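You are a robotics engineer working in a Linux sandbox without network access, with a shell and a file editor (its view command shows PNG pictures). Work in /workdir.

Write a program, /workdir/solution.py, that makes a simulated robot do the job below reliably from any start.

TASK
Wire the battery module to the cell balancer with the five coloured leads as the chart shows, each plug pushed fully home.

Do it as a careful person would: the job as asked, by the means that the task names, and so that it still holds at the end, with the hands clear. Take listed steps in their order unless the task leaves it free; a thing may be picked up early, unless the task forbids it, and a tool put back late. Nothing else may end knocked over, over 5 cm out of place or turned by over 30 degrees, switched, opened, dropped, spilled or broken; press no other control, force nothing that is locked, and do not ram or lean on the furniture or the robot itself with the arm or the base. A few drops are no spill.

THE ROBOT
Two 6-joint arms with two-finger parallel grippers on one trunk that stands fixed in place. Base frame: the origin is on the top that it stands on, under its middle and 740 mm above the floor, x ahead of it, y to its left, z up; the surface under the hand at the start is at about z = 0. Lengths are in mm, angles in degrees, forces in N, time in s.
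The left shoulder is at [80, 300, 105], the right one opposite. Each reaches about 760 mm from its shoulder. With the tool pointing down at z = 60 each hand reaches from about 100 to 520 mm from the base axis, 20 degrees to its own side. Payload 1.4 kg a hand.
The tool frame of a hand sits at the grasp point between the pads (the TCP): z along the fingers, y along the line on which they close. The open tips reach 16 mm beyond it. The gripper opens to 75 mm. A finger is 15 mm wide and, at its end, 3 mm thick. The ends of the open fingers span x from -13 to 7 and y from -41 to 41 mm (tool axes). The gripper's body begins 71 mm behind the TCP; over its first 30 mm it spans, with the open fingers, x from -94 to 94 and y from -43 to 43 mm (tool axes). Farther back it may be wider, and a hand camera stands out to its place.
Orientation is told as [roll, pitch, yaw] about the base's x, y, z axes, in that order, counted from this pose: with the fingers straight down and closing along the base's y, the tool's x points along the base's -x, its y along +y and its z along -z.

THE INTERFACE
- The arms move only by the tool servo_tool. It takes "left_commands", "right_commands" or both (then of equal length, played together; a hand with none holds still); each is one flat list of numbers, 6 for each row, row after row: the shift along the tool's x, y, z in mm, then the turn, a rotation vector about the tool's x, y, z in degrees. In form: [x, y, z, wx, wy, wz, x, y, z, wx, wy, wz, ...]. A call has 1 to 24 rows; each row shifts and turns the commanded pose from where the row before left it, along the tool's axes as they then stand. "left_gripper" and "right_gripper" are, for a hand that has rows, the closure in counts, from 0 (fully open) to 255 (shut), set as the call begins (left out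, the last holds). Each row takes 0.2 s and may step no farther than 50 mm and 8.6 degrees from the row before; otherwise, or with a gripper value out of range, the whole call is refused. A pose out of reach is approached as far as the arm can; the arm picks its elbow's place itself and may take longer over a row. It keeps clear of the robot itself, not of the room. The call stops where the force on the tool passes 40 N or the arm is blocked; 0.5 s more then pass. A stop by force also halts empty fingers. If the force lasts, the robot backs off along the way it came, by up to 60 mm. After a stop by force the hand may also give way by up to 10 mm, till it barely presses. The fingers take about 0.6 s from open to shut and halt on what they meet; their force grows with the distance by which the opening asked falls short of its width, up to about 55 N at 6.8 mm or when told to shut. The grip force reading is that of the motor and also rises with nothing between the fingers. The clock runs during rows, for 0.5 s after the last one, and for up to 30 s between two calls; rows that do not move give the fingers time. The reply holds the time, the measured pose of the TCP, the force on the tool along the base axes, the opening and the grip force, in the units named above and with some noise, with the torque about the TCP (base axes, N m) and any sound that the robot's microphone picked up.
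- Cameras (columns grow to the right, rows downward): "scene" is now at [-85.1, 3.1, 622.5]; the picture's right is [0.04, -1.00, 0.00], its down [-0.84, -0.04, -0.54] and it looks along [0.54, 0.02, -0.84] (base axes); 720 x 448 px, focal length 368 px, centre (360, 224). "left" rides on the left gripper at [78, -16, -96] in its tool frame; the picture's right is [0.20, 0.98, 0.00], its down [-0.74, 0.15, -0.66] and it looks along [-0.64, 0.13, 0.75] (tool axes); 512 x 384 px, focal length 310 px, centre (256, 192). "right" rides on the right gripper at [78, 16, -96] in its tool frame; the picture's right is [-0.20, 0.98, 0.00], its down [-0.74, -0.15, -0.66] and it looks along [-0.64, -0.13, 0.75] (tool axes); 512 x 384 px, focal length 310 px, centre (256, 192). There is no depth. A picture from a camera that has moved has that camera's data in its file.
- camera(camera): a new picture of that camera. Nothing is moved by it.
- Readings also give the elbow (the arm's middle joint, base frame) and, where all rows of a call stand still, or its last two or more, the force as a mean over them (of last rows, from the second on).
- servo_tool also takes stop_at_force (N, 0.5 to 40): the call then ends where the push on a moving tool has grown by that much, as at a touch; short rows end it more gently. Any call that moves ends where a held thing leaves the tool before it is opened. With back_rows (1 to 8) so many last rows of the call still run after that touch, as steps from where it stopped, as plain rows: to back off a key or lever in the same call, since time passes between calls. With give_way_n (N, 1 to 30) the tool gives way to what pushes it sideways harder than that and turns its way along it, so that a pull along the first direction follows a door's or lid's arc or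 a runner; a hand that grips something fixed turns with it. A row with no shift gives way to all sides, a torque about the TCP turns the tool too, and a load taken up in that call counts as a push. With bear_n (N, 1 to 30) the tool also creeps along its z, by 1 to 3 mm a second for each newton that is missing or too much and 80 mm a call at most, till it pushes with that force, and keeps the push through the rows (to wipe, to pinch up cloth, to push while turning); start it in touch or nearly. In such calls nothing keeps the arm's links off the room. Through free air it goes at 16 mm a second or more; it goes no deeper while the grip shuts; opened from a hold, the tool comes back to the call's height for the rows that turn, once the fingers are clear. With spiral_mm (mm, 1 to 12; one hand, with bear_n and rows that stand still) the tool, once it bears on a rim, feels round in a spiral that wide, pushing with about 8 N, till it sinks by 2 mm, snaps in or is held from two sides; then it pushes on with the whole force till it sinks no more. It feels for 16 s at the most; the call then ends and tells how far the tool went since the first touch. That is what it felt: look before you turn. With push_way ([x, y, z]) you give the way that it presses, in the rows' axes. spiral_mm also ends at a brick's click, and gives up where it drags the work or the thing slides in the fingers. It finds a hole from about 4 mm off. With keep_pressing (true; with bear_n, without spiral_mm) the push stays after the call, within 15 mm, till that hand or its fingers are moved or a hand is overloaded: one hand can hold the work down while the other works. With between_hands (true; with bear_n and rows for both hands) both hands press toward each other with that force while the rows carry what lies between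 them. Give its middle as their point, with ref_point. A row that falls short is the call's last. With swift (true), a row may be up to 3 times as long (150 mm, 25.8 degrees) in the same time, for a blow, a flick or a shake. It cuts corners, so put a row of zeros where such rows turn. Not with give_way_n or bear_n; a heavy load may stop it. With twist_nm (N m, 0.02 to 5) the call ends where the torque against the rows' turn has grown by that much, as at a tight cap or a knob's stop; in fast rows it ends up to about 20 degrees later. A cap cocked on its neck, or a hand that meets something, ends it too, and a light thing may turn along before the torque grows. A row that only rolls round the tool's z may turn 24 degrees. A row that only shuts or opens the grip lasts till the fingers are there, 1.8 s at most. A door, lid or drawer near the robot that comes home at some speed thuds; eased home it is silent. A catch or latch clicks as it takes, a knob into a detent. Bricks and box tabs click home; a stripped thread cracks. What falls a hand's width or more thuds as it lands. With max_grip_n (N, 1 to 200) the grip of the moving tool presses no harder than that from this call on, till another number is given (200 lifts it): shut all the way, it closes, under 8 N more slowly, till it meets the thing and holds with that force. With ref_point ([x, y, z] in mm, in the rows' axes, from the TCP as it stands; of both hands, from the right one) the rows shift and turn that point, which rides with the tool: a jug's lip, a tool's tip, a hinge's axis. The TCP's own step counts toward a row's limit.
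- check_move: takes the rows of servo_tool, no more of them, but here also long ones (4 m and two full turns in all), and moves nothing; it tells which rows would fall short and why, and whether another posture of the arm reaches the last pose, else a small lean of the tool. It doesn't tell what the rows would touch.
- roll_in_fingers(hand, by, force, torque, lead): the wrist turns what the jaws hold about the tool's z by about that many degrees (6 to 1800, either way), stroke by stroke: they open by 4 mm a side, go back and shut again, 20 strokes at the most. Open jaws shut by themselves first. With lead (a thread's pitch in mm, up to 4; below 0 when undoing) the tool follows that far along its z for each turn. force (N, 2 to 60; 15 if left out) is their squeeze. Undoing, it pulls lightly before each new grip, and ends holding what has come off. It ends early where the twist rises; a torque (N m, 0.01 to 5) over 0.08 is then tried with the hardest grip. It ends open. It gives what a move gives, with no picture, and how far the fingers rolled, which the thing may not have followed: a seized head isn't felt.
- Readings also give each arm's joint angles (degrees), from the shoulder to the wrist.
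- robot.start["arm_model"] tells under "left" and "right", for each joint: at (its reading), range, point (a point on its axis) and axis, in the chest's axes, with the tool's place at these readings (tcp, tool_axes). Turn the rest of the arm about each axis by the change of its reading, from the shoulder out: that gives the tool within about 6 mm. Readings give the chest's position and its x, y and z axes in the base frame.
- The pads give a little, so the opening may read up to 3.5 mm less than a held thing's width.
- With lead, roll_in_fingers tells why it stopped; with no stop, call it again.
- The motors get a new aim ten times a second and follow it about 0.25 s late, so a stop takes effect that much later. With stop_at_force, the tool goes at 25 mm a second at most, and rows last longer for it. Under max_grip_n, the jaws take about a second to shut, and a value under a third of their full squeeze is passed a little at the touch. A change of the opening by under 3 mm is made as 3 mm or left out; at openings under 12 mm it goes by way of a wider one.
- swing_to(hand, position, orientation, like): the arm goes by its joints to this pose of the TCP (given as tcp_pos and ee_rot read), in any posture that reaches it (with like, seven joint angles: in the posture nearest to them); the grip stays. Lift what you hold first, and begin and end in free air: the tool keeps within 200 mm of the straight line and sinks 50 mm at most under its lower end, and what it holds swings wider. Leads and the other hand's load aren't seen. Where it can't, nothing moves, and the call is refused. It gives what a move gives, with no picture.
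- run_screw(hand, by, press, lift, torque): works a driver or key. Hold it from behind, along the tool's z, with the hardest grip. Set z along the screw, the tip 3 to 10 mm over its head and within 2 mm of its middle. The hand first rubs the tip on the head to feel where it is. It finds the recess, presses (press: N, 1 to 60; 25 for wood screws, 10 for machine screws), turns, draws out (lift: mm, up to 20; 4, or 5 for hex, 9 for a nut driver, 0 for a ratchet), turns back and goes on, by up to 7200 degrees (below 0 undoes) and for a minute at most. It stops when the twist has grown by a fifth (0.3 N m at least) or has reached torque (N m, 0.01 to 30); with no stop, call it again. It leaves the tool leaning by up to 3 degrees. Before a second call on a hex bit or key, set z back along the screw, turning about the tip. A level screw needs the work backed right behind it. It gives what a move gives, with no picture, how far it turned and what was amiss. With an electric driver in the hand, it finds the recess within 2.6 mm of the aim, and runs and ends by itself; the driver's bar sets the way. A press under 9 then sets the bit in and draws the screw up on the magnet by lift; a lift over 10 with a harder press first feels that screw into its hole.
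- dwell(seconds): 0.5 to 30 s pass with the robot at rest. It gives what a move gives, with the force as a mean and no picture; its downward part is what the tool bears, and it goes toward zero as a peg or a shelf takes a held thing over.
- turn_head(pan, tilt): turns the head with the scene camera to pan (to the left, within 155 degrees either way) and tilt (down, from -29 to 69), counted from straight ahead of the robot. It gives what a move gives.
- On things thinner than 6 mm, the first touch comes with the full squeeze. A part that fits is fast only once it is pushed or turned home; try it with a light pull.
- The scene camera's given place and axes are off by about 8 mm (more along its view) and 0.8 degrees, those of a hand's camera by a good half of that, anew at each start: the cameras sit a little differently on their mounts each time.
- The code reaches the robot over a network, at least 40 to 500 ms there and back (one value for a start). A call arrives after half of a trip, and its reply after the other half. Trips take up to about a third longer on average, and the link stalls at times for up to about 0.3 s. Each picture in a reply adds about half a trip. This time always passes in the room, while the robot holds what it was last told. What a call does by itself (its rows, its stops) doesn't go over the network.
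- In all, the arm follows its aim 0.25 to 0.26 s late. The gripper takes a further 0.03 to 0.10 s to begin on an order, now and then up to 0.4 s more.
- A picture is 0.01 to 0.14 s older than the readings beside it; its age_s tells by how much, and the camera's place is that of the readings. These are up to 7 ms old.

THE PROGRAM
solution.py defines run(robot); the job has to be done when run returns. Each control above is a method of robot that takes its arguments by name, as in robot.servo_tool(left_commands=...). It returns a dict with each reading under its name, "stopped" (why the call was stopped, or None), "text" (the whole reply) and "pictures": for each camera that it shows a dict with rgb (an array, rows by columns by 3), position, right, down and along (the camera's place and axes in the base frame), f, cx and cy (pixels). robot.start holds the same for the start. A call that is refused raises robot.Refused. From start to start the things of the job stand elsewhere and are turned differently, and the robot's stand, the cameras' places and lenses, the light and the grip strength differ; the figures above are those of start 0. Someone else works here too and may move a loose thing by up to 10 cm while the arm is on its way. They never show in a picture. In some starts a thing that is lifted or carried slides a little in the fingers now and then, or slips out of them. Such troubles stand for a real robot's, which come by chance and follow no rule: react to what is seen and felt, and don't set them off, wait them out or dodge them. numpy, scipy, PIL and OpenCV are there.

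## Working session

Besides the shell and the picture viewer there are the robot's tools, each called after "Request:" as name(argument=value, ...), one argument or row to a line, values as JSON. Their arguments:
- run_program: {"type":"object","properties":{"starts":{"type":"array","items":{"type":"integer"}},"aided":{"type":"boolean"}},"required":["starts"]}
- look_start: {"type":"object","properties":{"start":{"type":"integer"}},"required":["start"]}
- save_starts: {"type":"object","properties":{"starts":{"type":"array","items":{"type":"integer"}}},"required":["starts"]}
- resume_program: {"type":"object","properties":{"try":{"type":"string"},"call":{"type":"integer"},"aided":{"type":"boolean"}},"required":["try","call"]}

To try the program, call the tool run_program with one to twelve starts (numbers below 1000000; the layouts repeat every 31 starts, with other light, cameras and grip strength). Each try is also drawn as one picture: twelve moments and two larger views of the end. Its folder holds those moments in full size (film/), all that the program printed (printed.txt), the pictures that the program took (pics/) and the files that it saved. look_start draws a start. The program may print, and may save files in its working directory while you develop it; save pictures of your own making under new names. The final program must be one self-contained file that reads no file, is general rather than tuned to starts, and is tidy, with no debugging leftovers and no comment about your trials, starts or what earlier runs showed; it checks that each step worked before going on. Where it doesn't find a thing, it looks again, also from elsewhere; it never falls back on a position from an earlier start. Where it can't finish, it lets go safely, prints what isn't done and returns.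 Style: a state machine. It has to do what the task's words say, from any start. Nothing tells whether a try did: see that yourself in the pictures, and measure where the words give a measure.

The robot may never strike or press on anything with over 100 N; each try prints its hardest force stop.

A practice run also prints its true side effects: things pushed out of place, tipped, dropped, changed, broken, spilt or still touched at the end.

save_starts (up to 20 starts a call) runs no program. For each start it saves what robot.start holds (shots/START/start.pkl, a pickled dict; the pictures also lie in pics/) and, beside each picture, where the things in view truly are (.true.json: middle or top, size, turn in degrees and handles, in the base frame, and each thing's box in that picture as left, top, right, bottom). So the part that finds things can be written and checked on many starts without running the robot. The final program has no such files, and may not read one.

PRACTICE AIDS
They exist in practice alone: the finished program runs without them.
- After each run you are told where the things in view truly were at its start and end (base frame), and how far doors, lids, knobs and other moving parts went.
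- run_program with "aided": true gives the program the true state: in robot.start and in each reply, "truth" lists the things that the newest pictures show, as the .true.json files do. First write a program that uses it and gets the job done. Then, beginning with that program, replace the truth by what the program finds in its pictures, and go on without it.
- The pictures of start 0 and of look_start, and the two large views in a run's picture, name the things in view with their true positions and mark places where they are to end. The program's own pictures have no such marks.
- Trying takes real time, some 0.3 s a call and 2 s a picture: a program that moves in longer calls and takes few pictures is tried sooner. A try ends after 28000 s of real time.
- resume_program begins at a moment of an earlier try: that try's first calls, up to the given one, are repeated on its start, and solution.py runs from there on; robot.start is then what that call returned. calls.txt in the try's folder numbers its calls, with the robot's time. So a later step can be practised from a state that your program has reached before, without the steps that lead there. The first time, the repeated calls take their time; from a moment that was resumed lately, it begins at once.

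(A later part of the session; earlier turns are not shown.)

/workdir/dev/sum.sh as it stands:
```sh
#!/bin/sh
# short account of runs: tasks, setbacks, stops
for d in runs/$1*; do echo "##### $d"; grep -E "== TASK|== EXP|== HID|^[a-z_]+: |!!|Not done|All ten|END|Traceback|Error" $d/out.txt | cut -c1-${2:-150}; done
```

Request:
run_program(
  starts=[62,65,72,80,81,82,84,86],
  aided=true,
)

```text
start 62: the program ran to its end; ended at 663 s after 427 calls; force stops 0; side effects: none; picture: runs/023_start62/film.png
truly, at the start (base frame, mm): black balance lead middle [173.0, 129.0, 2.0]; black banana plug middle [279.0, 155.0, 6.0], turned -95.0 degrees; black banana plug middle [274.0, 86.0, 6.0], turned -95.0 degrees; white balance lead middle [139.0, -25.0, 4.0]; white banana plug middle [240.0, 18.0, 6.0], turned -85.0 degrees; white banana plug middle [246.0, -51.0, 6.0], turned -85.0 degrees; yellow balance lead middle [299.0, 389.0, 2.0]; yellow banana plug middle [407.0, 372.0, 6.0], turned -117.0 degrees; yellow banana plug middle [375.0, 310.0, 6.0], turned -117.0 degrees; blue balance lead middle [330.0, -330.0, 2.0]; blue banana plug middle [399.0, -245.0, 6.0], turned -57.0 degrees; blue banana plug middle [437.0, -303.0, 6.0], turned -57.0 degrees; red balance lead middle [201.0, 20.0, 2.0]; red banana plug middle [305.0, 55.0, 6.0], turned -90.0 degrees; red banana plug middle [305.0, -15.0, 6.0], turned -90.0 degrees; tapped module middle [463.0, 122.0, 57.0], turned -93.0 degrees
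truly, at the end (base frame, mm): black balance lead middle [287.0, 93.0, 19.0]; black banana plug middle [389.0, 194.0, 40.0], turned -92.0 degrees; black banana plug middle [360.0, -20.0, 40.0], turned -90.0 degrees; white balance lead middle [285.0, 61.0, 22.0]; white banana plug middle [387.0, 160.0, 40.0], turned -92.0 degrees; white banana plug middle [360.0, -54.0, 40.0], turned -90.0 degrees; yellow balance lead middle [294.0, 29.0, 30.0]; yellow banana plug middle [360.0, -88.0, 40.0], turned -91.0 degrees; yellow banana plug middle [386.0, 126.0, 40.0], turned -92.0 degrees; blue balance lead middle [291.0, -12.0, 31.0]; blue banana plug middle [360.0, -122.0, 40.0], turned -90.0 degrees; blue banana plug middle [384.0, 92.0, 40.0], turned -93.0 degrees; red balance lead middle [284.0, -42.0, 19.0]; red banana plug middle [382.0, 58.0, 40.0], turned -93.0 degrees; red banana plug middle [360.0, -156.0, 40.0], turned -90.0 degrees
seated 10 setbacks 1

start 65: the program ran to its end; ended at 809 s after 459 calls; force stops 0; side effects: none; picture: runs/023_start65/film.png
truly, at the start (base frame, mm): black balance lead middle [210.0, 125.0, 2.0]; black banana plug middle [320.0, 135.0, 6.0], turned -103.0 degrees; black banana plug middle [304.0, 67.0, 6.0], turned -103.0 degrees; white balance lead middle [175.0, -129.0, 3.0]; white banana plug middle [249.0, -48.0, 6.0], turned -60.0 degrees; white banana plug middle [284.0, -108.0, 6.0], turned -61.0 degrees; yellow balance lead middle [356.0, 261.0, 2.0]; yellow banana plug middle [444.0, 326.0, 6.0], turned -72.0 degrees; yellow banana plug middle [465.0, 260.0, 6.0], turned -72.0 degrees; blue balance lead middle [263.0, -337.0, 2.0]; blue banana plug middle [341.0, -260.0, 6.0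], turned -64.0 degrees; blue banana plug middle [372.0, -323.0, 6.0], turned -64.0 degrees; red balance lead middle [257.0, -32.0, 2.0]; red banana plug middle [361.0, 5.0, 6.0], turned -89.0 degrees; red banana plug middle [362.0, -65.0, 6.0], turned -89.0 degrees; tapped module middle [502.0, 70.0, 57.0], turned -90.0 degrees
truly, at the end (base frame, mm): black balance lead middle [328.0, 39.0, 20.0]; black banana plug middle [425.0, 138.0, 40.0], turned -90.0 degrees; black banana plug middle [410.0, -70.0, 40.0], turned -90.0 degrees; white balance lead middle [331.0, 11.0, 22.0]; white banana plug middle [425.0, 104.0, 40.0], turned -90.0 degrees; white banana plug middle [410.0, -104.0, 40.0], turned -90.0 degrees; yellow balance lead middle [340.0, -23.0, 33.0]; yellow banana plug middle [410.0, -138.0, 40.0], turned -90.0 degrees; yellow banana plug middle [425.0, 70.0, 40.0], turned -90.0 degrees; blue balance lead middle [341.0, -60.0, 33.0]; blue banana plug middle [410.0, -172.0, 40.0], turned -90.0 degrees; blue banana plug middle [425.0, 36.0, 40.0], turned -90.0 degrees; red balance lead middle [328.0, -99.0, 17.0]; red banana plug middle [425.0, 2.0, 40.0], turned -90.0 degrees; red banana plug middle [410.0, -206.0, 40.0], turned -90.0 degrees
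seated 10 setbacks 3

start 72: the program ran to its end; ended at 1079 s after 552 calls; force stops 0; side effects: none; picture: runs/023_start72/film.png
truly, at the start (base frame, mm): black balance lead middle [256.0, 80.0, 4.0]; black banana plug middle [359.0, 122.0, 6.0], turned -84.0 degrees; black banana plug middle [361.0, 52.0, 6.0], turned -87.0 degrees; white balance lead middle [224.0, -159.0, 2.0]; white banana plug middle [327.0, -121.0, 6.0], turned -88.0 degrees; white banana plug middle [329.0, -191.0, 6.0], turned -88.0 degrees; yellow balance lead middle [304.0, 247.0, 2.0]; yellow banana plug middle [412.0, 227.0, 6.0], turned -119.0 degrees; yellow banana plug middle [378.0, 166.0, 6.0], turned -119.0 degrees; blue balance lead middle [325.0, -299.0, 2.0]; blue banana plug middle [424.0, -251.0, 6.0], turned -83.0 degrees; blue banana plug middle [433.0, -320.0, 6.0], turned -83.0 degrees; red balance lead middle [235.0, -7.0, 3.0]; red banana plug middle [336.0, 13.0, 6.0], turned -101.0 degrees; red banana plug middle [339.0, -58.0, 6.0], turned -99.0 degrees; tapped module middle [487.0, 78.0, 57.0], turned -90.0 degrees
truly, at the end (base frame, mm): black balance lead middle [323.0, 43.0, 20.0]; black banana plug middle [411.0, 146.0, 40.0], turned -90.0 degrees; black banana plug middle [410.0, -70.0, 40.0], turned -90.0 degrees; white balance lead middle [322.0, 3.0, 19.0]; white banana plug middle [410.0, 112.0, 40.0], turned -90.0 degrees; white banana plug middle [410.0, -104.0, 40.0], turned -90.0 degrees; yellow balance lead middle [330.0, -22.0, 33.0]; yellow banana plug middle [410.0, -138.0, 40.0], turned -91.0 degrees; yellow banana plug middle [410.0, 78.0, 40.0], turned -90.0 degrees; blue balance lead middle [333.0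, -60.0, 32.0]; blue banana plug middle [410.0, -172.0, 40.0], turned -90.0 degrees; blue banana plug middle [410.0, 44.0, 40.0], turned -89.0 degrees; red balance lead middle [323.0, -95.0, 17.0]; red banana plug middle [410.0, 10.0, 40.0], turned -90.0 degrees; red banana plug middle [410.0, -206.0, 40.0], turned -90.0 degrees
seated 10 setbacks 8

start 80: the program ran to its end; ended at 768 s after 461 calls; force stops 0; side effects: none; picture: runs/023_start80/film.png
truly, at the start (base frame, mm): black balance lead middle [279.0, 169.0, 2.0]; black banana plug middle [371.0, 230.0, 6.0], turned -75.0 degrees; black banana plug middle [389.0, 162.0, 6.0], turned -75.0 degrees; white balance lead middle [251.0, 53.0, 2.0]; white banana plug middle [365.0, 68.0, 6.0], turned -101.0 degrees; white banana plug middle [341.0, 0.0, 6.0], turned -98.0 degrees; yellow balance lead middle [374.0, 313.0, 2.0]; yellow banana plug middle [441.0, 401.0, 6.0], turned -56.0 degrees; yellow banana plug middle [480.0, 343.0, 6.0], turned -56.0 degrees; blue balance lead middle [202.0, -152.0, 2.0]; blue banana plug middle [312.0, -142.0, 6.0], turned -103.0 degrees; blue banana plug middle [296.0, -210.0, 6.0], turned -103.0 degrees; red balance lead middle [261.0, 69.0, 3.0]; red banana plug middle [355.0, 105.0, 6.0], turned -89.0 degrees; red banana plug middle [374.0, 39.0, 6.0], turned -93.0 degrees; tapped module middle [535.0, 175.0, 57.0], turned -85.0 degrees
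truly, at the end (base frame, mm): black balance lead middle [342.0, 141.0, 18.0]; black banana plug middle [452.0, 236.0, 40.0], turned -85.0 degrees; black banana plug middle [410.0, 30.0, 40.0], turned -90.0 degrees; white balance lead middle [357.0, 97.0, 30.0]; white banana plug middle [410.0, -4.0, 40.0], turned -90.0 degrees; white banana plug middle [455.0, 202.0, 40.0], turned -85.0 degrees; yellow balance lead middle [351.0, 76.0, 29.0]; yellow banana plug middle [410.0, -38.0, 40.0], turned -91.0 degrees; yellow banana plug middle [458.0, 168.0, 40.0], turned -85.0 degrees; blue balance lead middle [353.0, 35.0, 33.0]; blue banana plug middle [410.0, -72.0, 40.0], turned -90.0 degrees; blue banana plug middle [461.0, 134.0, 40.0], turned -85.0 degrees; red balance lead middle [349.0, 5.0, 18.0]; red banana plug middle [464.0, 100.0, 40.0], turned -85.0 degrees; red banana plug middle [410.0, -106.0, 40.0], turned -91.0 degrees
seated 10 setbacks 4

start 81: the program ran to its end; ended at 983 s after 649 calls; force stops 2, the hardest at 40 N; side effects: none; picture: runs/023_start81/film.png
truly, at the start (base frame, mm): black balance lead middle [239.0, 98.0, 2.0]; black banana plug middle [348.0, 112.0, 6.0], turned -101.0 degrees; black banana plug middle [334.0, 44.0, 6.0], turned -101.0 degrees; white balance lead middle [226.0, -108.0, 4.0]; white banana plug middle [335.0, -123.0, 6.0], turned -117.0 degrees; white banana plug middle [303.0, -185.0, 6.0], turned -115.0 degrees; yellow balance lead middle [315.0, 202.0, 2.0]; yellow banana plug middle [373.0, 295.0, 6.0], turned -51.0 degrees; yellow banana plug middle [417.0, 241.0, 6.0], turned -51.0 degrees; blue balance lead middle [330.0, -290.0, 2.0]; blue banana plug middle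 [440.0, -279.0, 6.0], turned -102.0 degrees; blue banana plug middle [425.0, -347.0, 6.0], turned -102.0 degrees; red balance lead middle [240.0, -58.0, 2.0]; red banana plug middle [337.0, -8.0, 6.0], turned -81.0 degrees; red banana plug middle [350.0, -77.0, 6.0], turned -83.0 degrees; tapped module middle [520.0, 83.0, 57.0], turned -77.0 degrees
truly, at the end (base frame, mm): black balance lead middle [328.0, 26.0, 18.0]; black banana plug middle [429.0, 132.0, 40.0], turned -77.0 degrees; black banana plug middle [410.0, -70.0, 40.0], turned -90.0 degrees; white balance lead middle [332.0, -4.0, 21.0]; white banana plug middle [437.0, 99.0, 40.0], turned -77.0 degrees; white banana plug middle [410.0, -104.0, 40.0], turned -90.0 degrees; yellow balance lead middle [351.0, -36.0, 32.0]; yellow banana plug middle [410.0, -138.0, 40.0], turned -90.0 degrees; yellow banana plug middle [445.0, 66.0, 40.0], turned -77.0 degrees; blue balance lead middle [348.0, -66.0, 37.0]; blue banana plug middle [410.0, -172.0, 40.0], turned -90.0 degrees; blue banana plug middle [453.0, 33.0, 40.0], turned -77.0 degrees; red balance lead middle [346.0, -102.0, 18.0]; red banana plug middle [460.0, -1.0, 40.0], turned -77.0 degrees; red banana plug middle [410.0, -206.0, 40.0], turned -90.0 degrees
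seated 10 setbacks 10

start 82: the program ran to its end; ended at 510 s after 218 calls; force stops 0; side effects: none; picture: runs/023_start82/film.png
truly, at the start (base frame, mm): black balance lead middle [236.0, 74.0, 2.0]; black banana plug middle [328.0, 134.0, 6.0], turned -76.0 degrees; black banana plug middle [345.0, 66.0, 6.0], turned -76.0 degrees; white balance lead middle [202.0, -111.0, 4.0]; white banana plug middle [311.0, -103.0, 6.0], turned -100.0 degrees; white banana plug middle [295.0, -169.0, 6.0], turned -108.0 degrees; yellow balance lead middle [304.0, 284.0, 2.0]; yellow banana plug middle [414.0, 291.0, 6.0], turned -105.0 degrees; yellow banana plug middle [396.0, 224.0, 6.0], turned -105.0 degrees; blue balance lead middle [308.0, -286.0, 2.0]; blue banana plug middle [418.0, -292.0, 6.0], turned -112.0 degrees; blue banana plug middle [392.0, -357.0, 6.0], turned -112.0 degrees; red balance lead middle [234.0, -37.0, 2.0]; red banana plug middle [333.0, 10.0, 6.0], turned -83.0 degrees; red banana plug middle [341.0, -59.0, 6.0], turned -84.0 degrees; tapped module middle [478.0, 82.0, 57.0], turned -95.0 degrees
truly, at the end (base frame, mm): black balance lead middle [217.0, 149.0, 3.0]; black banana plug middle [326.0, 132.0, 6.0], turned -112.0 degrees; black banana plug middle [301.0, 95.0, 6.0], turned -108.0 degrees; white balance lead middle [201.0, -148.0, 2.0]; white banana plug middle [311.0, -102.0, 6.0], turned -80.0 degrees; white banana plug middle [297.0, -169.0, 6.0], turned -82.0 degrees; yellow balance lead middle [304.0, 284.0, 2.0]; yellow banana plug middle [414.0, 291.0, 6.0], turned -105.0 degrees; yellow banana plug middle [396.0, 224.0, 6.0], turned -105.0 degrees; blue balance lead middle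 [308.0, -286.0, 2.0]; blue banana plug middle [418.0, -292.0, 6.0], turned -112.0 degrees; blue banana plug middle [392.0, -357.0, 6.0], turned -112.0 degrees; red balance lead middle [175.0, -40.0, 2.0]; red banana plug middle [284.0, 31.0, 6.0], turned -67.0 degrees; red banana plug middle [272.0, -88.0, 6.0], turned -88.0 degrees
seated 0 setbacks 14

start 84: the program ran to its end; ended at 773 s after 461 calls; force stops 0; side effects: none; picture: runs/023_start84/film.png
truly, at the start (base frame, mm): black balance lead middle [221.0, 99.0, 2.0]; black banana plug middle [324.0, 140.0, 6.0], turned -87.0 degrees; black banana plug middle [327.0, 70.0, 6.0], turned -87.0 degrees; white balance lead middle [203.0, -176.0, 2.0]; white banana plug middle [301.0, -125.0, 6.0], turned -81.0 degrees; white banana plug middle [311.0, -194.0, 6.0], turned -81.0 degrees; yellow balance lead middle [346.0, 211.0, 2.0]; yellow banana plug middle [410.0, 300.0, 6.0], turned -55.0 degrees; yellow banana plug middle [451.0, 243.0, 6.0], turned -55.0 degrees; blue balance lead middle [279.0, -302.0, 2.0]; blue banana plug middle [372.0, -243.0, 6.0], turned -76.0 degrees; blue banana plug middle [389.0, -311.0, 6.0], turned -76.0 degrees; red balance lead middle [204.0, -37.0, 2.0]; red banana plug middle [306.0, 4.0, 6.0], turned -87.0 degrees; red banana plug middle [310.0, -65.0, 6.0], turned -87.0 degrees; tapped module middle [484.0, 88.0, 57.0], turned -83.0 degrees
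truly, at the end (base frame, mm): black balance lead middle [316.0, 35.0, 20.0]; black banana plug middle [400.0, 147.0, 40.0], turned -83.0 degrees; black banana plug middle [410.0, -70.0, 40.0], turned -90.0 degrees; white balance lead middle [331.0, -3.0, 35.0]; white banana plug middle [410.0, -104.0, 40.0], turned -90.0 degrees; white banana plug middle [403.0, 113.0, 40.0], turned -83.0 degrees; yellow balance lead middle [330.0, -28.0, 32.0]; yellow banana plug middle [410.0, -138.0, 40.0], turned -91.0 degrees; yellow banana plug middle [407.0, 79.0, 40.0], turned -84.0 degrees; blue balance lead middle [333.0, -61.0, 32.0]; blue banana plug middle [410.0, -172.0, 40.0], turned -90.0 degrees; blue banana plug middle [411.0, 45.0, 40.0], turned -83.0 degrees; red balance lead middle [324.0, -99.0, 18.0]; red banana plug middle [415.0, 11.0, 40.0], turned -83.0 degrees; red banana plug middle [410.0, -206.0, 40.0], turned -90.0 degrees
seated 10 setbacks 3

start 86: the program ran to its end; ended at 1012 s after 577 calls; force stops 1, the hardest at 40 N; side effects: none; picture: runs/023_start86/film.png
truly, at the start (base frame, mm): black balance lead middle [212.0, 110.0, 2.0]; black banana plug middle [322.0, 114.0, 6.0], turned -107.0 degrees; black banana plug middle [302.0, 47.0, 6.0], turned -107.0 degrees; white balance lead middle [215.0, -109.0, 3.0]; white banana plug middle [325.0, -118.0, 6.0], turned -112.0 degrees; white banana plug middle [296.0, -182.0, 6.0], turned -115.0 degrees; yellow balance lead middle [342.0, 249.0, 2.0]; yellow banana plug middle [447.0, 282.0, 6.0], turned -91.0 degrees; yellow banana plug middle [446.0, 212.0, 6.0], turned -91.0 degrees; blue balance lead middle [367.0, -294.0, 2.0]; blue banana plug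 middle [470.0, -255.0, 6.0], turned -88.0 degrees; blue banana plug middle [472.0, -324.0, 6.0], turned -88.0 degrees; red balance lead middle [209.0, -35.0, 3.0]; red banana plug middle [313.0, 5.0, 6.0], turned -88.0 degrees; red banana plug middle [314.0, -66.0, 6.0], turned -86.0 degrees; tapped module middle [472.0, 83.0, 57.0], turned -91.0 degrees
truly, at the end (base frame, mm): black balance lead middle [316.0, 40.0, 21.0]; black banana plug middle [395.0, 152.0, 40.0], turned -90.0 degrees; black banana plug middle [410.0, -70.0, 40.0], turned -90.0 degrees; white balance lead middle [315.0, 6.0, 21.0]; white banana plug middle [395.0, 118.0, 40.0], turned -90.0 degrees; white banana plug middle [410.0, -104.0, 40.0], turned -90.0 degrees; yellow balance lead middle [325.0, -24.0, 34.0]; yellow banana plug middle [410.0, -138.0, 40.0], turned -90.0 degrees; yellow banana plug middle [395.0, 84.0, 40.0], turned -90.0 degrees; blue balance lead middle [324.0, -58.0, 30.0]; blue banana plug middle [410.0, -172.0, 40.0], turned -90.0 degrees; blue banana plug middle [394.0, 50.0, 40.0], turned -90.0 degrees; red balance lead middle [316.0, -96.0, 17.0]; red banana plug middle [394.0, 16.0, 40.0], turned -91.0 degrees; red banana plug middle [410.0, -206.0, 40.0], turned -90.0 degrees
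seated 10 setbacks 7
```

```bash
cd /workdir; sh dev/sum.sh 023_start82 160; sh dev/sum.sh 023_start81 160 | grep -v EXP; python3 dev/film.py 023_start82
```

```text
##### runs/023_start82
  == TASK Plugg red cover 0.0 (354 -14 6 h7) right module lean 0 cost -1
      !! module moved (479.0, 82.0, -94.0) (486.0, 80.0, -88.0)
  == TASK Press red cover 0.0 (431 -31 40 h4) left module lean 0 cost 0
regrip: the plug can't be made out in its socket
  == TASK Press red cover 0.0 (427 -25 40 h4) left module lean -15 cost 70
regrip: the plug can't be made out in its socket
  == TASK Plugg red cover 0.0 (360 -96 6 h0) left balancer lean -15 cost 27
approach: the module isn't where it was seen
  == TASK Drawi red cover 0.0 (264 -4 6 h14) left DRAW to (194 36 6 h9) cost 60
  == EXPECT (346 -30 6 h-21) (336 -74 6 h-14) [[0.0, -10.0, 0.0], [0.0, -10.0, 0.0]]
  == TASK Drawi red cover 0.0 (244 -12 6 h28) right DRAW to (187 45 6 h17) cost 62
  == EXPECT (350 -32 6 h-22) (315 -58 6 h-25) [[0.0, -10.0, 0.0], [0.0, -10.0, 0.0]]
  == TASK Drawi red cover 0.0 (221 -29 6 h-124) left DRAW to (166 67 6 h-142) cost 73
  == EXPECT (289 -43 6 h-32) (342 -31 6 h-25) [[0.0, -10.0, 0.0], [0.0, -10.0, 0.0]]
  == TASK Plugg red cover 0.0 (360 -96 6 h0) right balancer lean 42 cost 361
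approach: the plug isn't where it was seen
  == TASK Plugg red cover 0.0 (360 -94 6 h0) left balancer lean -15 cost 927
carry: the socket isn't where it was seen
  == TASK Plugg red cover 0.0 (406 -58 6 h-7) right module lean -15 cost 76
approach: the plug isn't where it was seen
  == TASK Plugg red cover 0.0 (340 -66 6 h7) left balancer lean -15 cost 26
approach: the module isn't where it was seen
  == TASK Drawi red cover 0.0 (228 -6 6 h19) left DRAW to (188 64 6 h3) cost 66
  == EXPECT (348 -31 6 h-23) (310 -38 6 h-16) [[0.0, -10.0, 0.0], [0.0, -10.0, 0.0]]
  == TASK Plugg black cover 0.0 (335 99 6 h-23) left module lean 15 cost 4
approach: the module isn't where it was seen
  == TASK Drawi black cover 0.0 (222 82 6 h1) right DRAW to (178 -83 6 h75) cost 288
  == EXPECT (227 -9 6 h46) (244 327 6 h99) [[0.0, -10.0, 0.0], [0.0, -10.0, 0.0]]
Not done: black lead to the module, black lead to the balancer, red lead to the module, red lead to the balancer, white lead to the module, white lead to the ba
END t 509.5 cpu 53 setbacks 14
##### runs/023_start81
  == TASK Plugg red cover 0.0 (346 -8 6 h7) left module lean -30 cost 21
  == TASK Plugg red cover 0.0 (364 -86 6 h0) left balancer lean -15 cost 25
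  == TASK Plugg black cover 0.0 (344 44 6 h-7) left balancer lean 0 cost 1
  == TASK Plugg black cover 0.0 (358 120 6 h45) right module lean -15 cost 29
  == TASK Drawi white cover 0.0 (200 -52 6 h22) right DRAW to (171 54 6 h-1) cost 70
  == TASK Plugg white cover 0.0 (237 -123 6 h-52) left balancer lean 0 cost 11
enter: the plug has slipped in the fingers
  == TASK Plugg white cover 0.0 (255 -101 6 h-38) right balancer lean -30 cost 11
      !! stop stopped in row 2 (right hand): the force on the tool passed its limit at 40 N (the readings are from after the
  == TASK Press white cover 1.0 (418 -107 40 h-1) left balancer lean -15 cost 70
  == TASK Plugg white cover 0.5 (306 -45 6 h-30) left module lean 0 cost -3
grasp: the fingers don't have the barrel
  == TASK Drawi white cover 0.0 (258 -74 6 h24) right DRAW to (210 -61 6 h4) cost 45
  == TASK Plugg white cover 0.0 (283 -37 6 h38) right module lean -30 cost 24
      !! stop stopped in row 1 (right hand): the force on the tool passed its limit at 40 N (the readings are from after the
carry: the plug has slipped in the fingers
  == TASK Plugg white cover 0.0 (243 -12 6 h60) right module lean -30 cost 25
carry: the plug has slipped in the fingers
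  == TASK Plugg white cover 0.0 (265 -37 6 h53) right module lean -30 cost 24
carry: the plug has slipped in the fingers
  == TASK Plugg white cover 0.0 (285 -61 6 h53) right module lean -30 cost 23
  == TASK Plugg yellow cover 0.0 (427 245 6 h38) left module lean 0 cost -15
  == TASK Plugg yellow cover 0.0 (373 286 6 h60) left balancer lean 0 cost -7
enter: the plug has slipped in the fingers
  == TASK Drawi yellow cover 0.0 (356 218 6 h30) left DRAW to (308 231 6 h2) cost 37
  == TASK Plugg yellow cover 0.0 (368 270 6 h75) right balancer lean -15 cost 70
  == TASK Plugg blue cover 0.0 (444 -286 6 h-15) right balancer lean 42 cost 45
  == TASK Plugg blue cover 0.0 (427 -351 6 h-38) right module lean -30 cost 20
gaps: module bla[-0.2] red[-0.2] whi[-0.2] yel[-0.2] blu[-0.4]
gaps: balancer bla[-0.5 -0.1 -0.1] red[-0.   0.  -0.1] whi[-1.  -0.3  0.1] yel[ 0.1 -0.1  0.2] blu[-0.2 -0.4 -0.3]
All ten plugs are home.
END t 982.5 cpu 62 setbacks 10
```

View /workdir/tmp/a.png

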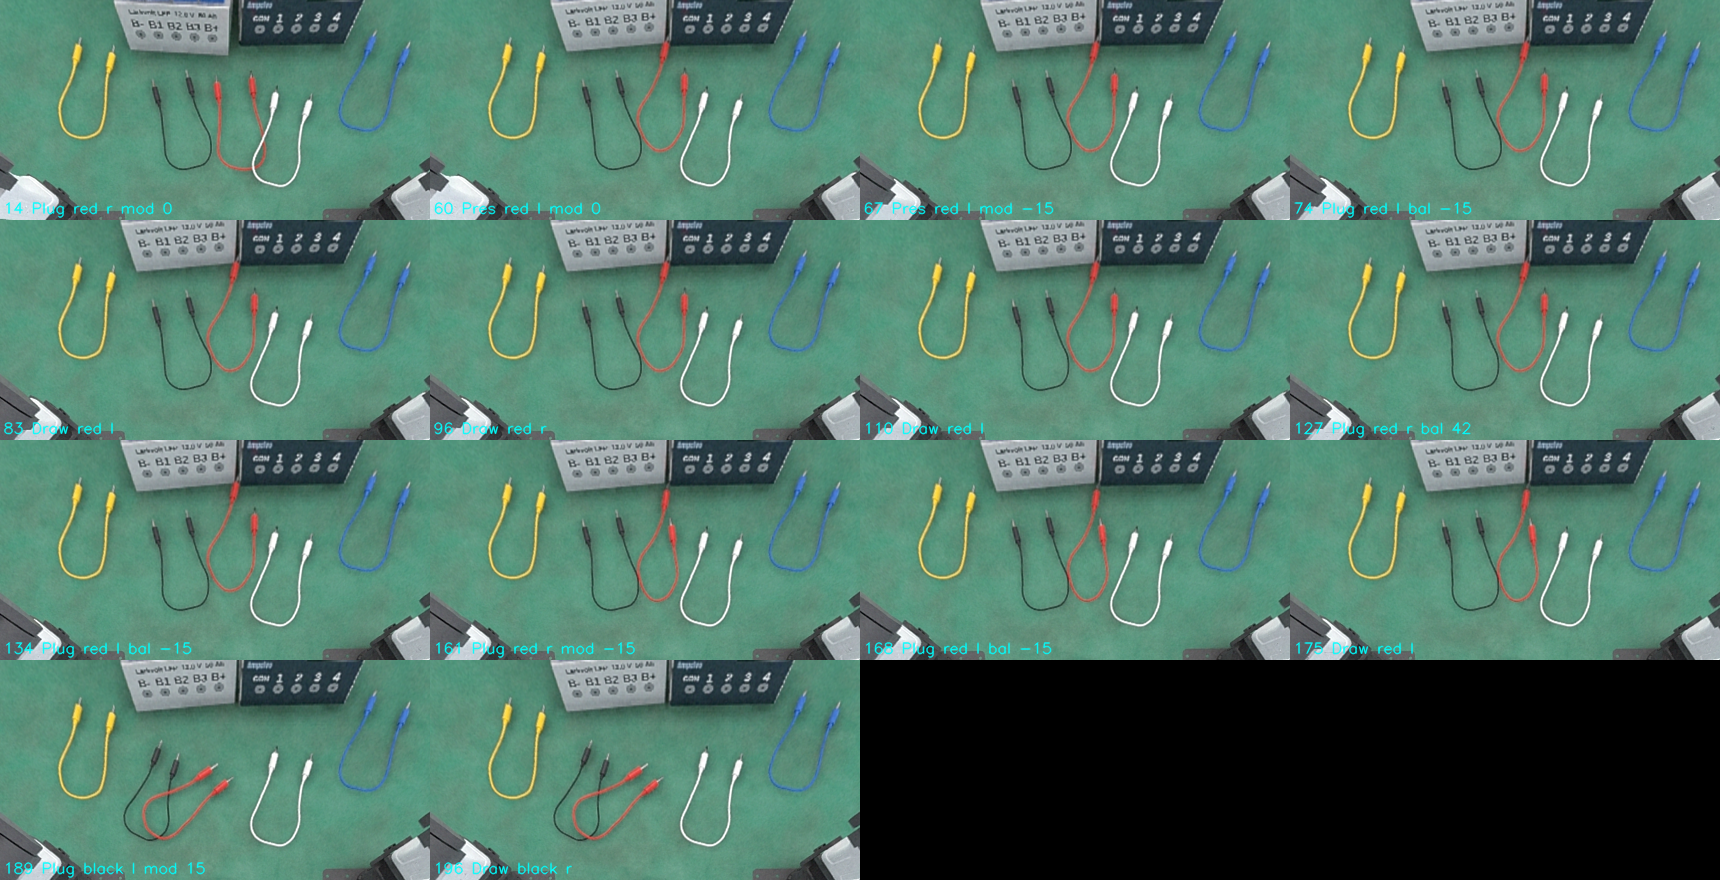

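```bash
cd /workdir && sed -n 1,90p runs/023_start82/out.txt | cut -c1-190; cat src/c_world.py
```

```text
[0] t=0.0 clear_view
      move n=20 at [194.4 491.3 171. ] err [2.5 2.9 1. ] 
      fit[2] fingers n=138 hits=0.96 ok d=[ 9.2 -1.2  2.6] [-0.7  0.4 -0. ]
      move n=20 at [ 191.9 -488.8  169.5] err [-0.  -0.4 -0.5] 
      fit[4] fingers n=138 hits=0.91 ok d=[ 3.   2.1 -4.1] [ 0.6  0.4 -0.1]
[4] t=11.0 study_bench
      fit[6] balancer n=205 hits=0.97 ok d=[ 1.7 10.1  6.2] [-0.  -0.4 -5.2]
      fit[6] module n=205 hits=0.82 ok d=[14.5  5.8 -4.7] [-0.4 -0.1 -4.1]
[7] t=16.7 calibrate_hands
      move n=17 at [321.9  66.3  99.5] err [ 0.5 -3.9 -0.5] 
      fit[9] module n=181 hits=0.38 REJ d=[ 0. -0.  0.] [0. 0. 0.]
      fit[9] balancer n=71 hits=0.17 REJ d=[0. 0. 0.] [0. 0. 0.]
      move n=17 at [190.6 487.5 169. ] err [-1.3 -0.9 -1. ] 
      move n=14 at [ 332.2 -165.    99.2] err [ 0.5 -0.9 -0.8] 
      fit[12] balancer n=179 hits=0.70 ok d=[-20.   -5.1   1.4] [-2.2 -0.4  2.3]
      move n=14 at [ 192.7 -488.1  169.7] err [ 0.8  0.4 -0.3] 
     (421 58 0 h-4) (431 -168 0 h0) [0. 0. 0. 0. 0. 0.] [-1.7  1.8 -1.3 -0.8 -1.4  1.7] [0.6 8.2 4.1] [-2.4 -0.6  5.3]
[13] t=37.7 survey
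      fit[14] balancer n=205 hits=0.97 ok d=[-1.5  2.5 -1.1] [-0.2  0.1  0.1]
      fit[14] module n=205 hits=0.83 ok d=[ 0.8 -0.5 -2.6] [-0.3 -0.   0. ]
      plugs black 0.96(346 110 6 h15) 0.94(364 42 6 h15)
      plugs red 0.87(354 -14 6 h7) 0.84(362 -86 6 h0)
      plugs white 0.89(332 -132 6 h-7) 0.88(316 -200 6 h-15)
      plugs yellow 0.93(416 194 6 h-15) 0.91(432 262 6 h-15)
      plugs blue 0.90(437 -325 6 h-23) 0.89(413 -391 6 h-23)
      order red black white yellow blue
  == TASK Plugg red cover 0.0 (354 -14 6 h7) right module lean 0 cost -1
[14] t=37.7 approach
      move n=18 at [309.8 -19.3  76. ] err [1.7 0.9 0.6] 
      fit[16] module n=157 hits=0.72 ok d=[-4.9  3.5 -0.5] [ 0.9 -0.1  0.9]
      fit[16] balancer n=151 hits=0.91 ok d=[ 1.5  0.2 -1. ] [0.2 0.  0.1]
      plugs red 0.99(360 -58 6 h0) 0.97(350 14 6 h7)
      fit[16] girth n=46 hits=0.28 REJ d=[ 0. -0. -0.] [0. 0. 0.]
      lying err [7.4 6.6 0. ] 0.0
      fit[16] girth n=50 hits=0.84 ok d=[-5.1 28.3  0.5] [-0.1 -2.4  0.6]
      lying err [ 4.  35.   1.5] 0.6
      fit[16] girth n=46 hits=0.39 REJ d=[ 0. -0.  0.] [0. 0. 0.]
      lying err [6.  6.6 4.8] 0.0
     err [ 4.  35.   1.5] 0.6 w 23.8 [-3.8 22.7  0.2] [-2.3  0.2]
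[16] t=45.4 grasp
      move n=6 at [325.1   3.7  41.7] err [-0.7 -1.3 -0.5] 
      fit[18] girth n=51 hits=0.80 ok d=[ 0.3 -0.8  0.3] [-0.  -4.4 -1.5]
      lying err [ 4.2 34.9  2.1] -0.7
      creep err [ 0.  -0.   0.8] 
      creep err [0.1 0.5 0.3] 
      creep err [-0.1  0.5  7. ] 
     tip [-45.4  25.4 -37.8] true [-41.   -9.5 -33.5] p-1 h14 w 10.4 [0. 0. 0.] [0. 0.]
[22] t=57.1 lift
      move n=5 at [316.    0.2  82.7] err [-1.  -1.8 -6. ] 
[23] t=59.2 carry
      move n=2 at [327.6  -5.8  87.2] err [-0.2 -1.   3.5] 
      move n=2 at [345.8 -12.2  88. ] err [-0.4  0.1  2.9] 
      move n=1 at [349.2 -13.6  88.3] err [-0.4  0.1  2.9] 
      fit[27] girth n=26 hits=0.81 ok d=[0.5 0.2 3.2] [ 0.1 -4.7 -0.2]
      fit[27] module n=169 hits=0.78 ok d=[ 1.8 -2.3 -0.4] [-0.2 -0.  -0.2]
      looked tip [-21.4   2.2  42.7] true [-18.  -32.3  42.3] p-9 h2
     tip [-21.4   2.2  42.7] true [-18.  -32.3  42.3] p-9 h2 w 10.4 [0.6 0.1 1.6] [-4.5 -0.1]
[27] t=63.6 enter
      move n=6 at [354.4 -13.8  53. ] err [0.5 0.1 3.3] tip [-15.4   0.1   3.9] true [-11.4 -35.2   3.9] p-4 h1
      fit[29] girth n=25 hits=0.68 ok d=[0.2 0.  0.2] [ 0.   0.  -0.1]
      fit[29] girth n=25 hits=0.72 ok d=[ 0.7 -0.1 -0. ] [ 0.  -0.4 -0.2]
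      fit[29] girth n=39 hits=0.38 REJ d=[ 0. -0.  0.] [0. 0. 0.]
      fit[29] girth n=16 hits=0.75 ok d=[-0.4 -0.  -2.6] [-0.   9.2  0.1]
      fit[29] girth n=25 hits=0.20 REJ d=[0. 0. 0.] [0. 0. 0.]
      fit[29] girth n=11 hits=0.73 ok d=[-0.9 -0.1 -5.2] [-0.  18.   0.1]
      fit[29] girth n=12 hits=0.50 REJ d=[ 0. -0.  0.] [0. 0. 0.]
      fit[29] module n=119 hits=0.88 ok d=[-0.   0.7 -0.4] [-0.   0.   0.1]
      looked tip [-15.3  -0.5   4.3] true [-11.4 -35.2   3.9] p-4 h1
      creep err [-0.2 -0.4  0.5] tip [-9.2 -0.4  0.8] true [ -5.5 -34.7  -0.1] p-4 h1
      fit[31] girth n=25 hits=0.64 ok d=[0.1 0.1 0.1] [ 0.  -0.4 -0. ]
      fit[31] girth n=25 hits=0.72 ok d=[ 0.8 -0.1  0.1] [ 0.  -1.4 -0.2]
      fit[31] girth n=39 hits=0.54 REJ d=[ 0. -0. -0.] [0. 0. 0.]
      fit[31] girth n=16 hits=0.75 ok d=[-0.5 -0.1 -2.5] [-0.   8.9  0. ]
      fit[31] girth n=25 hits=0.20 REJ d=[ 0. -0.  0.] [0. 0. 0.]
      fit[31] girth n=11 hits=0.18 REJ d=[-0. -0.  0.] [0. 0. 0.]
      fit[31] girth n=12 hits=0.33 REJ d=[0. 0. 0.] [0. 0. 0.]
      fit[31] module n=118 hits=0.91 ok d=[ 0.3 -0.2  0. ] [-0.  0. -0.]
      looked tip [-9.4 -0.3  0.9] true [ -5.5 -34.7  -0.1] p-4 h1
      creep err [0.6 1.6 1.4] tip [-3.6  1.7  1.7] true [  0.3 -31.7   0.9] p-4 h2
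      creep err [-10.7   2.8  -1.4] tip [-2.9  1.8 -1.1] true [  0.4 -31.2  -2. ] p-2 h3
      push (4, 0, 0) tip [-1.9  1.1 -2.3] true [  0.3 -31.2  -2.1] p-4 h3 F [-10.3, -4.2, 0.2] bend [-6.1  3.4]
      move n=2 at [356.2 -14.5  40.4] err [-0.8 -1.1 -6.7] tip [-13.7   0.   -9.6] true [ -7.3 -36.4  -9.6] p-5 h2
    feel (0, 0.3) False tip [-11.7   0.   -9.8] true [ -7.3 -36.4  -9.6] p-5 h2
      move n=5 at [351.4 -15.5  45.4] err [-0.4 -1.5 -4.4] tip [-16.4  -1.7  -4.5] true [-13.4 -36.4  -3.6] p-5 h1
      fit[37] girth n=25 hits=0.80 ok d=[-0.1  0.   0.3] [ 0.  -0.7 -0.1]
      fit[37] module n=118 hits=0.88 ok d=[0.1 0.1 0. ] [ 0. -0.  0.]
      looked tip [-16.5  -1.9  -4.1] true [-13.4 -36.4  -3.6] p-5 h1
      creep err [2.1 1.6 4.4] tip [-7.   1.8  4.7] true [ -4.7 -32.1   4.9] p-6 h2
      fit[39] girth n=25 hits=0.76 ok d=[-0.2 -0.   0. ] [ 0.  -0.7 -0. ]
      fit[39] girth n=25 hits=0.76 ok d=[-0.7 -0.2  0.6] [-0.  -2.5 -0.1]
class World:
    """What is known about the cameras, the true places of the hands, the boxes and the plug at hand."""
    # Spreads of a plug's pose about its grip place: when first seen and by how much it may have moved, on the table and in the hand.
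    LYING, NUDGED = (8, 6, 0.6, 0, 0.03, 0.15), (3, 3, 0, 0, 0, 0.1)
    HELD, CREEPING, SLIPPED = (1.2, 0.15, 0.8, 0, 0.025, 0.005), (0.3, 0, 0.2, 0, 0.008, 0.001), (3, 0.15, 1.5, 0, 0.1, 0.005)
    IN_SOCKET = (4, 0.3, 0.3, 0, 0.02, 0.02)
    # A plug lies flat or, more rarely, rests on its pin or on its boot.
    WAYS_TO_LIE = ((np.eye(4), 0), (tilted(radians(13), (0, 0, -PLUG_RADIUS)), 0.15), (tilted(radians(-10), (-BARREL, 0, -PLUG_RADIUS)), 0.15))
    BOX_SHOVED, GEAR_PLAY = (6, 6, 0.05), radians([0.2, 0, 0, 0, 0, 0])

    def __init__(self, robot):
        self.robot, self.belief = robot, Belief()
        self.chains = {hand: Chain(robot.start, hand) for hand in HANDS}
        self.readings = robot.start
        self.mounts = {hand: inv(self.read_pose(hand)) @ self.given_pose(robot.start["pictures"][hand]) for hand in HANDS}
        self.last_seen_from = {hand: self.joints(hand) for hand in HANDS}
        self.belief.reset("scene eye", [7, 7, 12] + [0.014] * 3)
        for hand in HANDS:
            self.belief.reset(hand + " joints", radians([1.5, 1.2, 1.2, 2, 2, 2]))
            self.belief.reset(hand + " eye", [4, 4, 5] + [0.007] * 3)
        self.seated = {name: set() for name in BOXES}
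        self.belief.reset("girth", [0])
        self.expect_plug(None, np.eye(4), self.LYING)

    @staticmethod
    def given_pose(picture):
        axes = np.transpose([picture[key] for key in ("right", "down", "along")])
        return pose(picture["position"], Rotation.from_matrix(axes).as_matrix())

    def read_pose(self, hand):
        attitude = Rotation.from_euler("xyz", self.readings[hand + "_ee_rot"], degrees=True).as_matrix()
        return pose(self.readings[hand + "_tcp_pos"], attitude @ tool_attitude(0))

    def joints(self, hand, tool=None):
        rough = radians(self.readings[hand + "_joint angles"])[Chain.JOINTS]
        fine = self.chains[hand].solve(self.read_pose(hand) if tool is None else tool, rough, -0.1)
        return rough if fine is None else fine

    def tool(self, hand, q=None):
        """The true pose of a tool at these joint readings, or at the present ones."""
        return self.chains[hand].forward((self.joints(hand) if q is None else q) + self.belief[hand + " joints"])

    def width(self, hand):
        return self.readings[hand + "_width"]

    def box(self, name):
        return upright(*self.belief[name])

    def boxes(self):
        return {name: self.box(name) for name in BOXES if name in self.belief.slots}

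    def socket(self, name, row):
        return self.box(name) @ socket_in_box(row)

    def plug(self):
        """The plug at hand: in the base frame while it lies, in the tool frame while it is held."""
        return self.plug_base @ pose(GRIP_PLACE * X) @ nudge(self.belief["plug"]) @ pose(-GRIP_PLACE * X)

    def expect_plug(self, colour, frame, spread, holder=None):
        self.plug_colour, self.plug_base, self.holder = colour, frame, holder
        self.belief.reset("plug", spread)

    def scene_view(self, picture=None):
        picture = picture or self.robot.camera(camera="scene")["pictures"]["scene"]
        given, belief = self.given_pose(picture), self.belief
        belief.reset("sway", [1.5] * 3 + [0.002] * 3)
        view = View(picture, ["scene eye", "sway"], lambda: given @ nudge(belief["scene eye"] + belief["sway"]))
        for hand in HANDS:
            self.cover_arm(view, hand)
        self.cover_fixtures(view)
        return view

    def cover_arm(self, view, hand):
        q = self.joints(hand) + self.belief[hand + " joints"]
        tool, points, _ = self.chains[hand].links(q)
        corners = grid(*[(-42, 42)] * 3)
        for a, b in itertools.pairwise(points):
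            view.cover(np.vstack([a + corners, b + corners]))
        view.cover(hand_points(hand, self.width(hand)), tool)

    def hand_view(self, hand):
        picture = self.robot.camera(camera=hand)["pictures"][hand]
        belief, mount = self.belief, self.mounts[hand]
        q = self.joints(hand, self.given_pose(picture) @ inv(mount))
        belief.loosen(hand + " joints", 0.006 * np.sqrt(np.abs(q - self.last_seen_from[hand]) + 0.01) + self.GEAR_PLAY)
        self.last_seen_from[hand] = q
        belief.reset("sway", [0.15] * 3 + [0.0007] * 3)

        def tool():
            return self.tool(hand, q)

        view = View(picture, [hand + " joints", hand + " eye", "sway"],
                    lambda: tool() @ mount @ nudge(belief[hand + " eye"] + belief["sway"]), tool)
        for side in (-1, 1):
            points = finger_points(self.width(hand), side)
            view.cover(points[:5].reshape(-1, 3), tool())
            view.cover(points[4:].reshape(-1, 3), tool())
        view.cover(shell_points(*BODY) - 11 * Z, tool())
        self.cover_arm(view, HANDS[1 - HANDS.index(hand)])
        self.cover_fixtures(view)
        if self.holder == hand:
            self.fit_held_plug(view)
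            view.cover(plug_points(), tool() @ self.plug(), 1)
        return view

    def fit_fingers(self, hand):
        """Find how a camera sits on its mount from the open fingers in its picture."""
        view, fingers = self.hand_view(hand), finger_outline(self.width(hand))
        return Fit(self.belief, view, fingers, view.tool, []).run(0.55)

    def seated_plugs(self):
        return [self.socket(name, row) for name, rows in self.seated.items() for row in rows]

    def cover_fixtures(self, view):
        for plate, place in PLATES:
            view.cover(grid(*np.transpose(box_bounds(plate))), upright(*place, 0), 6)
        view.free_of_fixtures = view.free.copy()
        for frame in self.seated_plugs():
            view.cover(plug_points(0), frame, 1)

    def insist(self, fit, block, spread):
        """Fit a thing where it is believed to be; failing that, allow that it has moved, if the picture is clear about it."""
        if fit(0.5):
            return True
        cov = self.belief.cov.copy()
        self.belief.loosen(block, spread)
        if fit(0.62):
            return True
        self.belief.cov = cov
        return False

    def fit_box(self, view, name, least_hits=0.45):
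        """Fit the face of a box; None if too little of it is in sight."""
        frame, eye = self.box(name), view.camera()[:3, 3]
        outline = face_outline(BOXES[name], set(ROWS) - self.seated[name])
        visible = view.shows(outline.points, frame) & (apply(inv(frame), eye)[0] < -0.3 * norm(eye - frame[:3, 3]))
        for other, place in self.boxes().items():
            if other != name:
                visible &= ~hidden_by_box(BOXES[other], place, eye, apply(frame, outline.points), 1)
        if visible.sum() < 50:
            return None
        return Fit(self.belief, view, selected(outline, visible), lambda: self.box(name), [name]).run(least_hits)

    def find_box(self, view, name):
        """Follow a box where it is believed to be, else search the whole picture for it."""
        if name in self.belief.slots and self.fit_box(view, name):
            return True
        place = search_box(view, BOXES[name])
        if place is None:
            return False
        self.belief.reset(name, (8, 8, 0.06), place)
        return self.fit_box(view, name)

    def fit_plug(self, view, frame, wanted, least_hits):
        """Fit the plug at hand. Gloss and blur change how thick it looks, so its girth is fitted too."""
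        belief = self.belief
        belief.reset("girth", [0.04])
        outline = plug_outline(self.plug_colour, apply(inv(frame()), view.camera()[:3, 3]))
        return Fit(belief, view, selected(outline, wanted(outline)), lambda: frame() * (1 + belief["girth"] * np.array([0, 1, 1, 0])),
                   ["plug", "girth"]).run(least_hits)

    def fit_loose_plug(self, view, least_hits=0.5):
        return self.fit_plug(view, self.plug, lambda outline: view.shows(outline.points, self.plug()), least_hits)

    def best_fit(self, fit, guesses, spread):
        """Fit the plug at hand from several guesses, each a pose and a handicap, and keep the best fit if there is one."""
        results = [(0, self.plug_base, self.belief.mean, self.belief.cov)]
        for frame, handicap in guesses:
            self.belief.mean, self.belief.cov = results[0][2].copy(), results[0][3].copy()
            self.expect_plug(self.plug_colour, frame, spread, self.holder)
            results.append((fit() - handicap, self.plug_base, self.belief.mean, self.belief.cov))
        merit, self.plug_base, self.belief.mean, self.belief.cov = max(results, key=lambda result: result[0])
        return merit > 0

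    def find_lying_plug(self, view, colour, place, least_hits):
        self.expect_plug(colour, place, self.LYING)
        return self.best_fit(lambda: self.fit_loose_plug(view, least_hits), [(place @ way, rarity) for way, rarity in self.WAYS_TO_LIE], self.LYING)

    def fit_held_plug(self, view):
        """Fit the plug where it is believed to be in the fingers; if that fits poorly, allow that it has slid or swung."""
        def frame():
            return view.tool() @ self.plug()

        def fit():
            return self.fit_plug(view, frame, lambda outline: np.abs(view.trace(outline, frame())[1][:, 1]) > 0.6, 0.6)

        self.belief.loosen("plug", self.CREEPING)
        hits = fit()
        guesses = []
        for angle in radians([0, 10, -10, 20, -20, -30]):
            fits_by_chance = angle > 0 or (angle < 0 and self.plug_colour == "black")
            guesses.append((self.plug() @ tilted(angle), max(hits + 0.12, 0.87 if fits_by_chance else 0.7)))
        return (hits < 0.8 and self.best_fit(fit, guesses, self.SLIPPED)) or hits > 0

    def plug_gap(self, view, colour, socket):
        """How far a plug stands out of its socket; None if it can't be made out there."""
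        view = copy.copy(view)
        view.free = view.free_of_fixtures
        for guess in (0, 7, 14):
            self.expect_plug(colour, socket @ pose(-guess * X), self.IN_SOCKET)
            if self.fit_loose_plug(view, 0.6):
                return -(inv(socket) @ self.plug())[0, 3]
        return None
```

```bash
cd /workdir && cat dev/replay.py dev/pic.py; for d in runs/02[0-3]_start*; do echo -n "${d#runs/} "; awk '/calibrate_hands/{f=1} /survey/{exit} f&&/fit/{printf "%s %s %s  ", $2, $4, $6$7$8}' $d/out.txt 2>/dev/null | sed 's/hits=//g; s/d=//g'; echo; done
```

```text
# replay(run, hook): run the try's own program on its log; hook(i, job, reply) after each call is asked
import sys; sys.path.insert(0,'dev')
from state import *
def replay(run,hook,last=10**9):
    L=log(run); spec=importlib.util.spec_from_file_location('S',f'runs/{run}/solution.py'); S=importlib.util.module_from_spec(spec); spec.loader.exec_module(S)
    class End(BaseException): pass
    class Play:
        class Refused(Exception): pass
        def __init__(s): s.start=dec(L[0][2]); s.i=0
        def __getattr__(s,name):
            def g(**k):
                s.i+=1
                if s.i>=len(L) or s.i>last or L[s.i][0]!=name: raise End
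                hook(s.i,S.JOB,L[s.i][2]); return dec(L[s.i][2])
            return g
    try: S.run(Play())
    except End: pass
    return S
# pic.py RUN call[:x0,y0,x1,y1] ... : recorded pictures side by side (hand pictures turned upright)
import sys,pickle,glob; sys.path.insert(0,'.'); import numpy as np, cv2
L=pickle.load(open(glob.glob(f'runs/{sys.argv[1]}*')[0]+'/log.pkl','rb')); out=[]
for a in sys.argv[2:]:
    i=int(a.split(':')[0])
    while not L[i][2]['pictures']: i+=1
    c,p=list(L[i][2]['pictures'].items())[0]; im=cv2.imdecode(p['rgb'],1)[...,::-1]; im=(255*(im/255.)**.8).astype(np.uint8)
    if c!='scene': im=im[::-1,::-1]
    if ':' in a: x0,y0,x1,y1=map(int,a.split(':')[1].split(',')); im=im[y0:y1,x0:x1]
    k=min(600/im.shape[1],420/im.shape[0]); im=cv2.resize(im,None,fx=k,fy=k,interpolation=cv2.INTER_CUBIC); im=np.pad(im,((0,420-im.shape[0]),(0,600-im.shape[1]),(0,0)))
    cv2.putText(im,f'{i} {c}',(3,16),0,.55,(255,255,0),1,cv2.LINE_AA); out.append(im)
cols=2 if len(out)<5 else 3; out+=[0*out[0]]*(-len(out)%cols); cv2.imwrite('tmp/a.png',np.vstack([np.hstack(out[i:i+cols]) for i in range(0,len(out),cols)]))
020_start12 module 0.95 [5.-13.4  module 1.00 [6.7-0.2  balancer 0.99 [4.-0.6  
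020_start2 module 0.93 [-17.3-17.2-0.1]  module 0.96 [-16.4-1.82.9]  balancer 0.95 [0.3-0.8  
020_start6 module 0.93 [2.7.9  balancer 0.94 [-6.50.50.  balancer 0.81 [2.2.3  
020_start9 module 0.75 [12.-14.8  module 0.68 [-1.215.314.9]  balancer 0.97 [2.40.1  
021_start1 module 0.97 [9.58.2  module 0.54 [-3.725.430.9]  balancer 0.83 [-2.-2.-0.9]  
021_start2 module 0.91 [-9.4-11.  module 0.97 [-11.2.33.5]  balancer 0.97 [0.9-0.9  
021_start21 module 0.96 [-10.2-10.5-5.3]  module 0.97 [-11.2-5.2-10.7]  balancer 0.92 [4.60.9  
021_start23 module 0.97 [-7.410.2-0.2]  balancer 0.79 [-1.51.20.5]  module 1.00 [-7.2-6.8-4.7]  balancer 0.99 [1.6-0.5  
021_start6 module 0.93 [-1.57.8  balancer 0.89 [-1.30.70.6]  balancer 0.83 [3.41.4  
021_start8 module 0.85 [-10.9-14.618.4]  module 0.86 [-4.414.3-1.7]  balancer 0.97 [0.9-1.2  
022_start31 module 0.99 [-0.3-3.25.4]  module 0.57 [0.217.1  balancer 0.81 [-4.20.7-2.6]  
022_start34 module 0.92 [-27.1-7.7.8]  module 0.92 [-10.1-9.6-11.6]  balancer 0.92 [-3.31.31.  
022_start35 module 0.98 [7.41.8  module 0.55 [-9.816.614.1]  balancer 0.98 [0.70.2  
022_start36 module 0.91 [-10.7-26.65.3]  balancer 0.89 [3.510.  
022_start38 module 0.94 [-6.68.7  balancer 0.81 [-1.81.21.1]  module 0.95 [10.3-4.36.3]  balancer 0.96 [-0.7-1.8-0.  
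022_start41 module 0.91 [3.7-16.9  module 0.84 [-9.66.116.8]  balancer 0.96 [0.7-0.9  
022_start42 module 0.96 [-2.926.3-9.6]  balancer 0.94 [-3.10.71.3]  module 1.00 [-0.85.72.  balancer 1.00 [-2.3-1.0.6]  
022_start44 module 0.87 [6.9-16.2  module 0.71 [5.37.2  balancer 0.98 [2.0.7  
022_start45 module 0.88 [16.9-13.2  balancer 0.91 [15.14.910.  
022_start46 module 0.88 [16.-11.9  balancer 0.90 [-1.60.70.2]  balancer 0.97 [11.82.8.5]  
022_start47 module 0.96 [-16.5-9.5.5]  module 0.58 [-18.410.116.  balancer 0.93 [-4.71.-1.3]  
022_start48 module 0.97 [-6.9-17.2  module 0.65 [7.36.9  balancer 0.83 [-5.7-3.50.4]  
023_start62 module 0.99 [8.40.76.6]  balancer 0.80 [-2.0.70.7]  module 0.59 [6.720.6  balancer 0.95 [0.3-1.6  
023_start65 module 0.88 [-10.-23.58.  module 0.99 [0.5-18.6  balancer 0.98 [0.80.1  
023_start72 module 0.90 [11.3-6.7-4.2]  balancer 0.92 [-2.20.60.8]  module 0.84 [-3.410.815.9]  balancer 0.99 [0.1-1.6  
023_start80 module 0.92 [10.8-14.4  module 0.95 [11.10.933.6]  balancer 0.88 [-2.4-0.5-0.8]  
023_start81 module 0.97 [-1.45.41.9]  module 0.96 [-0.511.16.1]  balancer 0.96 [-0.60.4-0.8]  
023_start82 module 0.38 [0.-0.  balancer 0.17 [0.0.0.]  balancer 0.70 [-20.-5.11.4]  
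023_start84 module 0.94 [-25.49.9-3.5]  module 0.70 [-21.510.9-1.8]  balancer 0.90 [-2.6-2.30.6]  
023_start86 module 0.92 [1.9-9.4  module 1.00 [-1.6-4.1  balancer 1.00 [2.70.10.  
```

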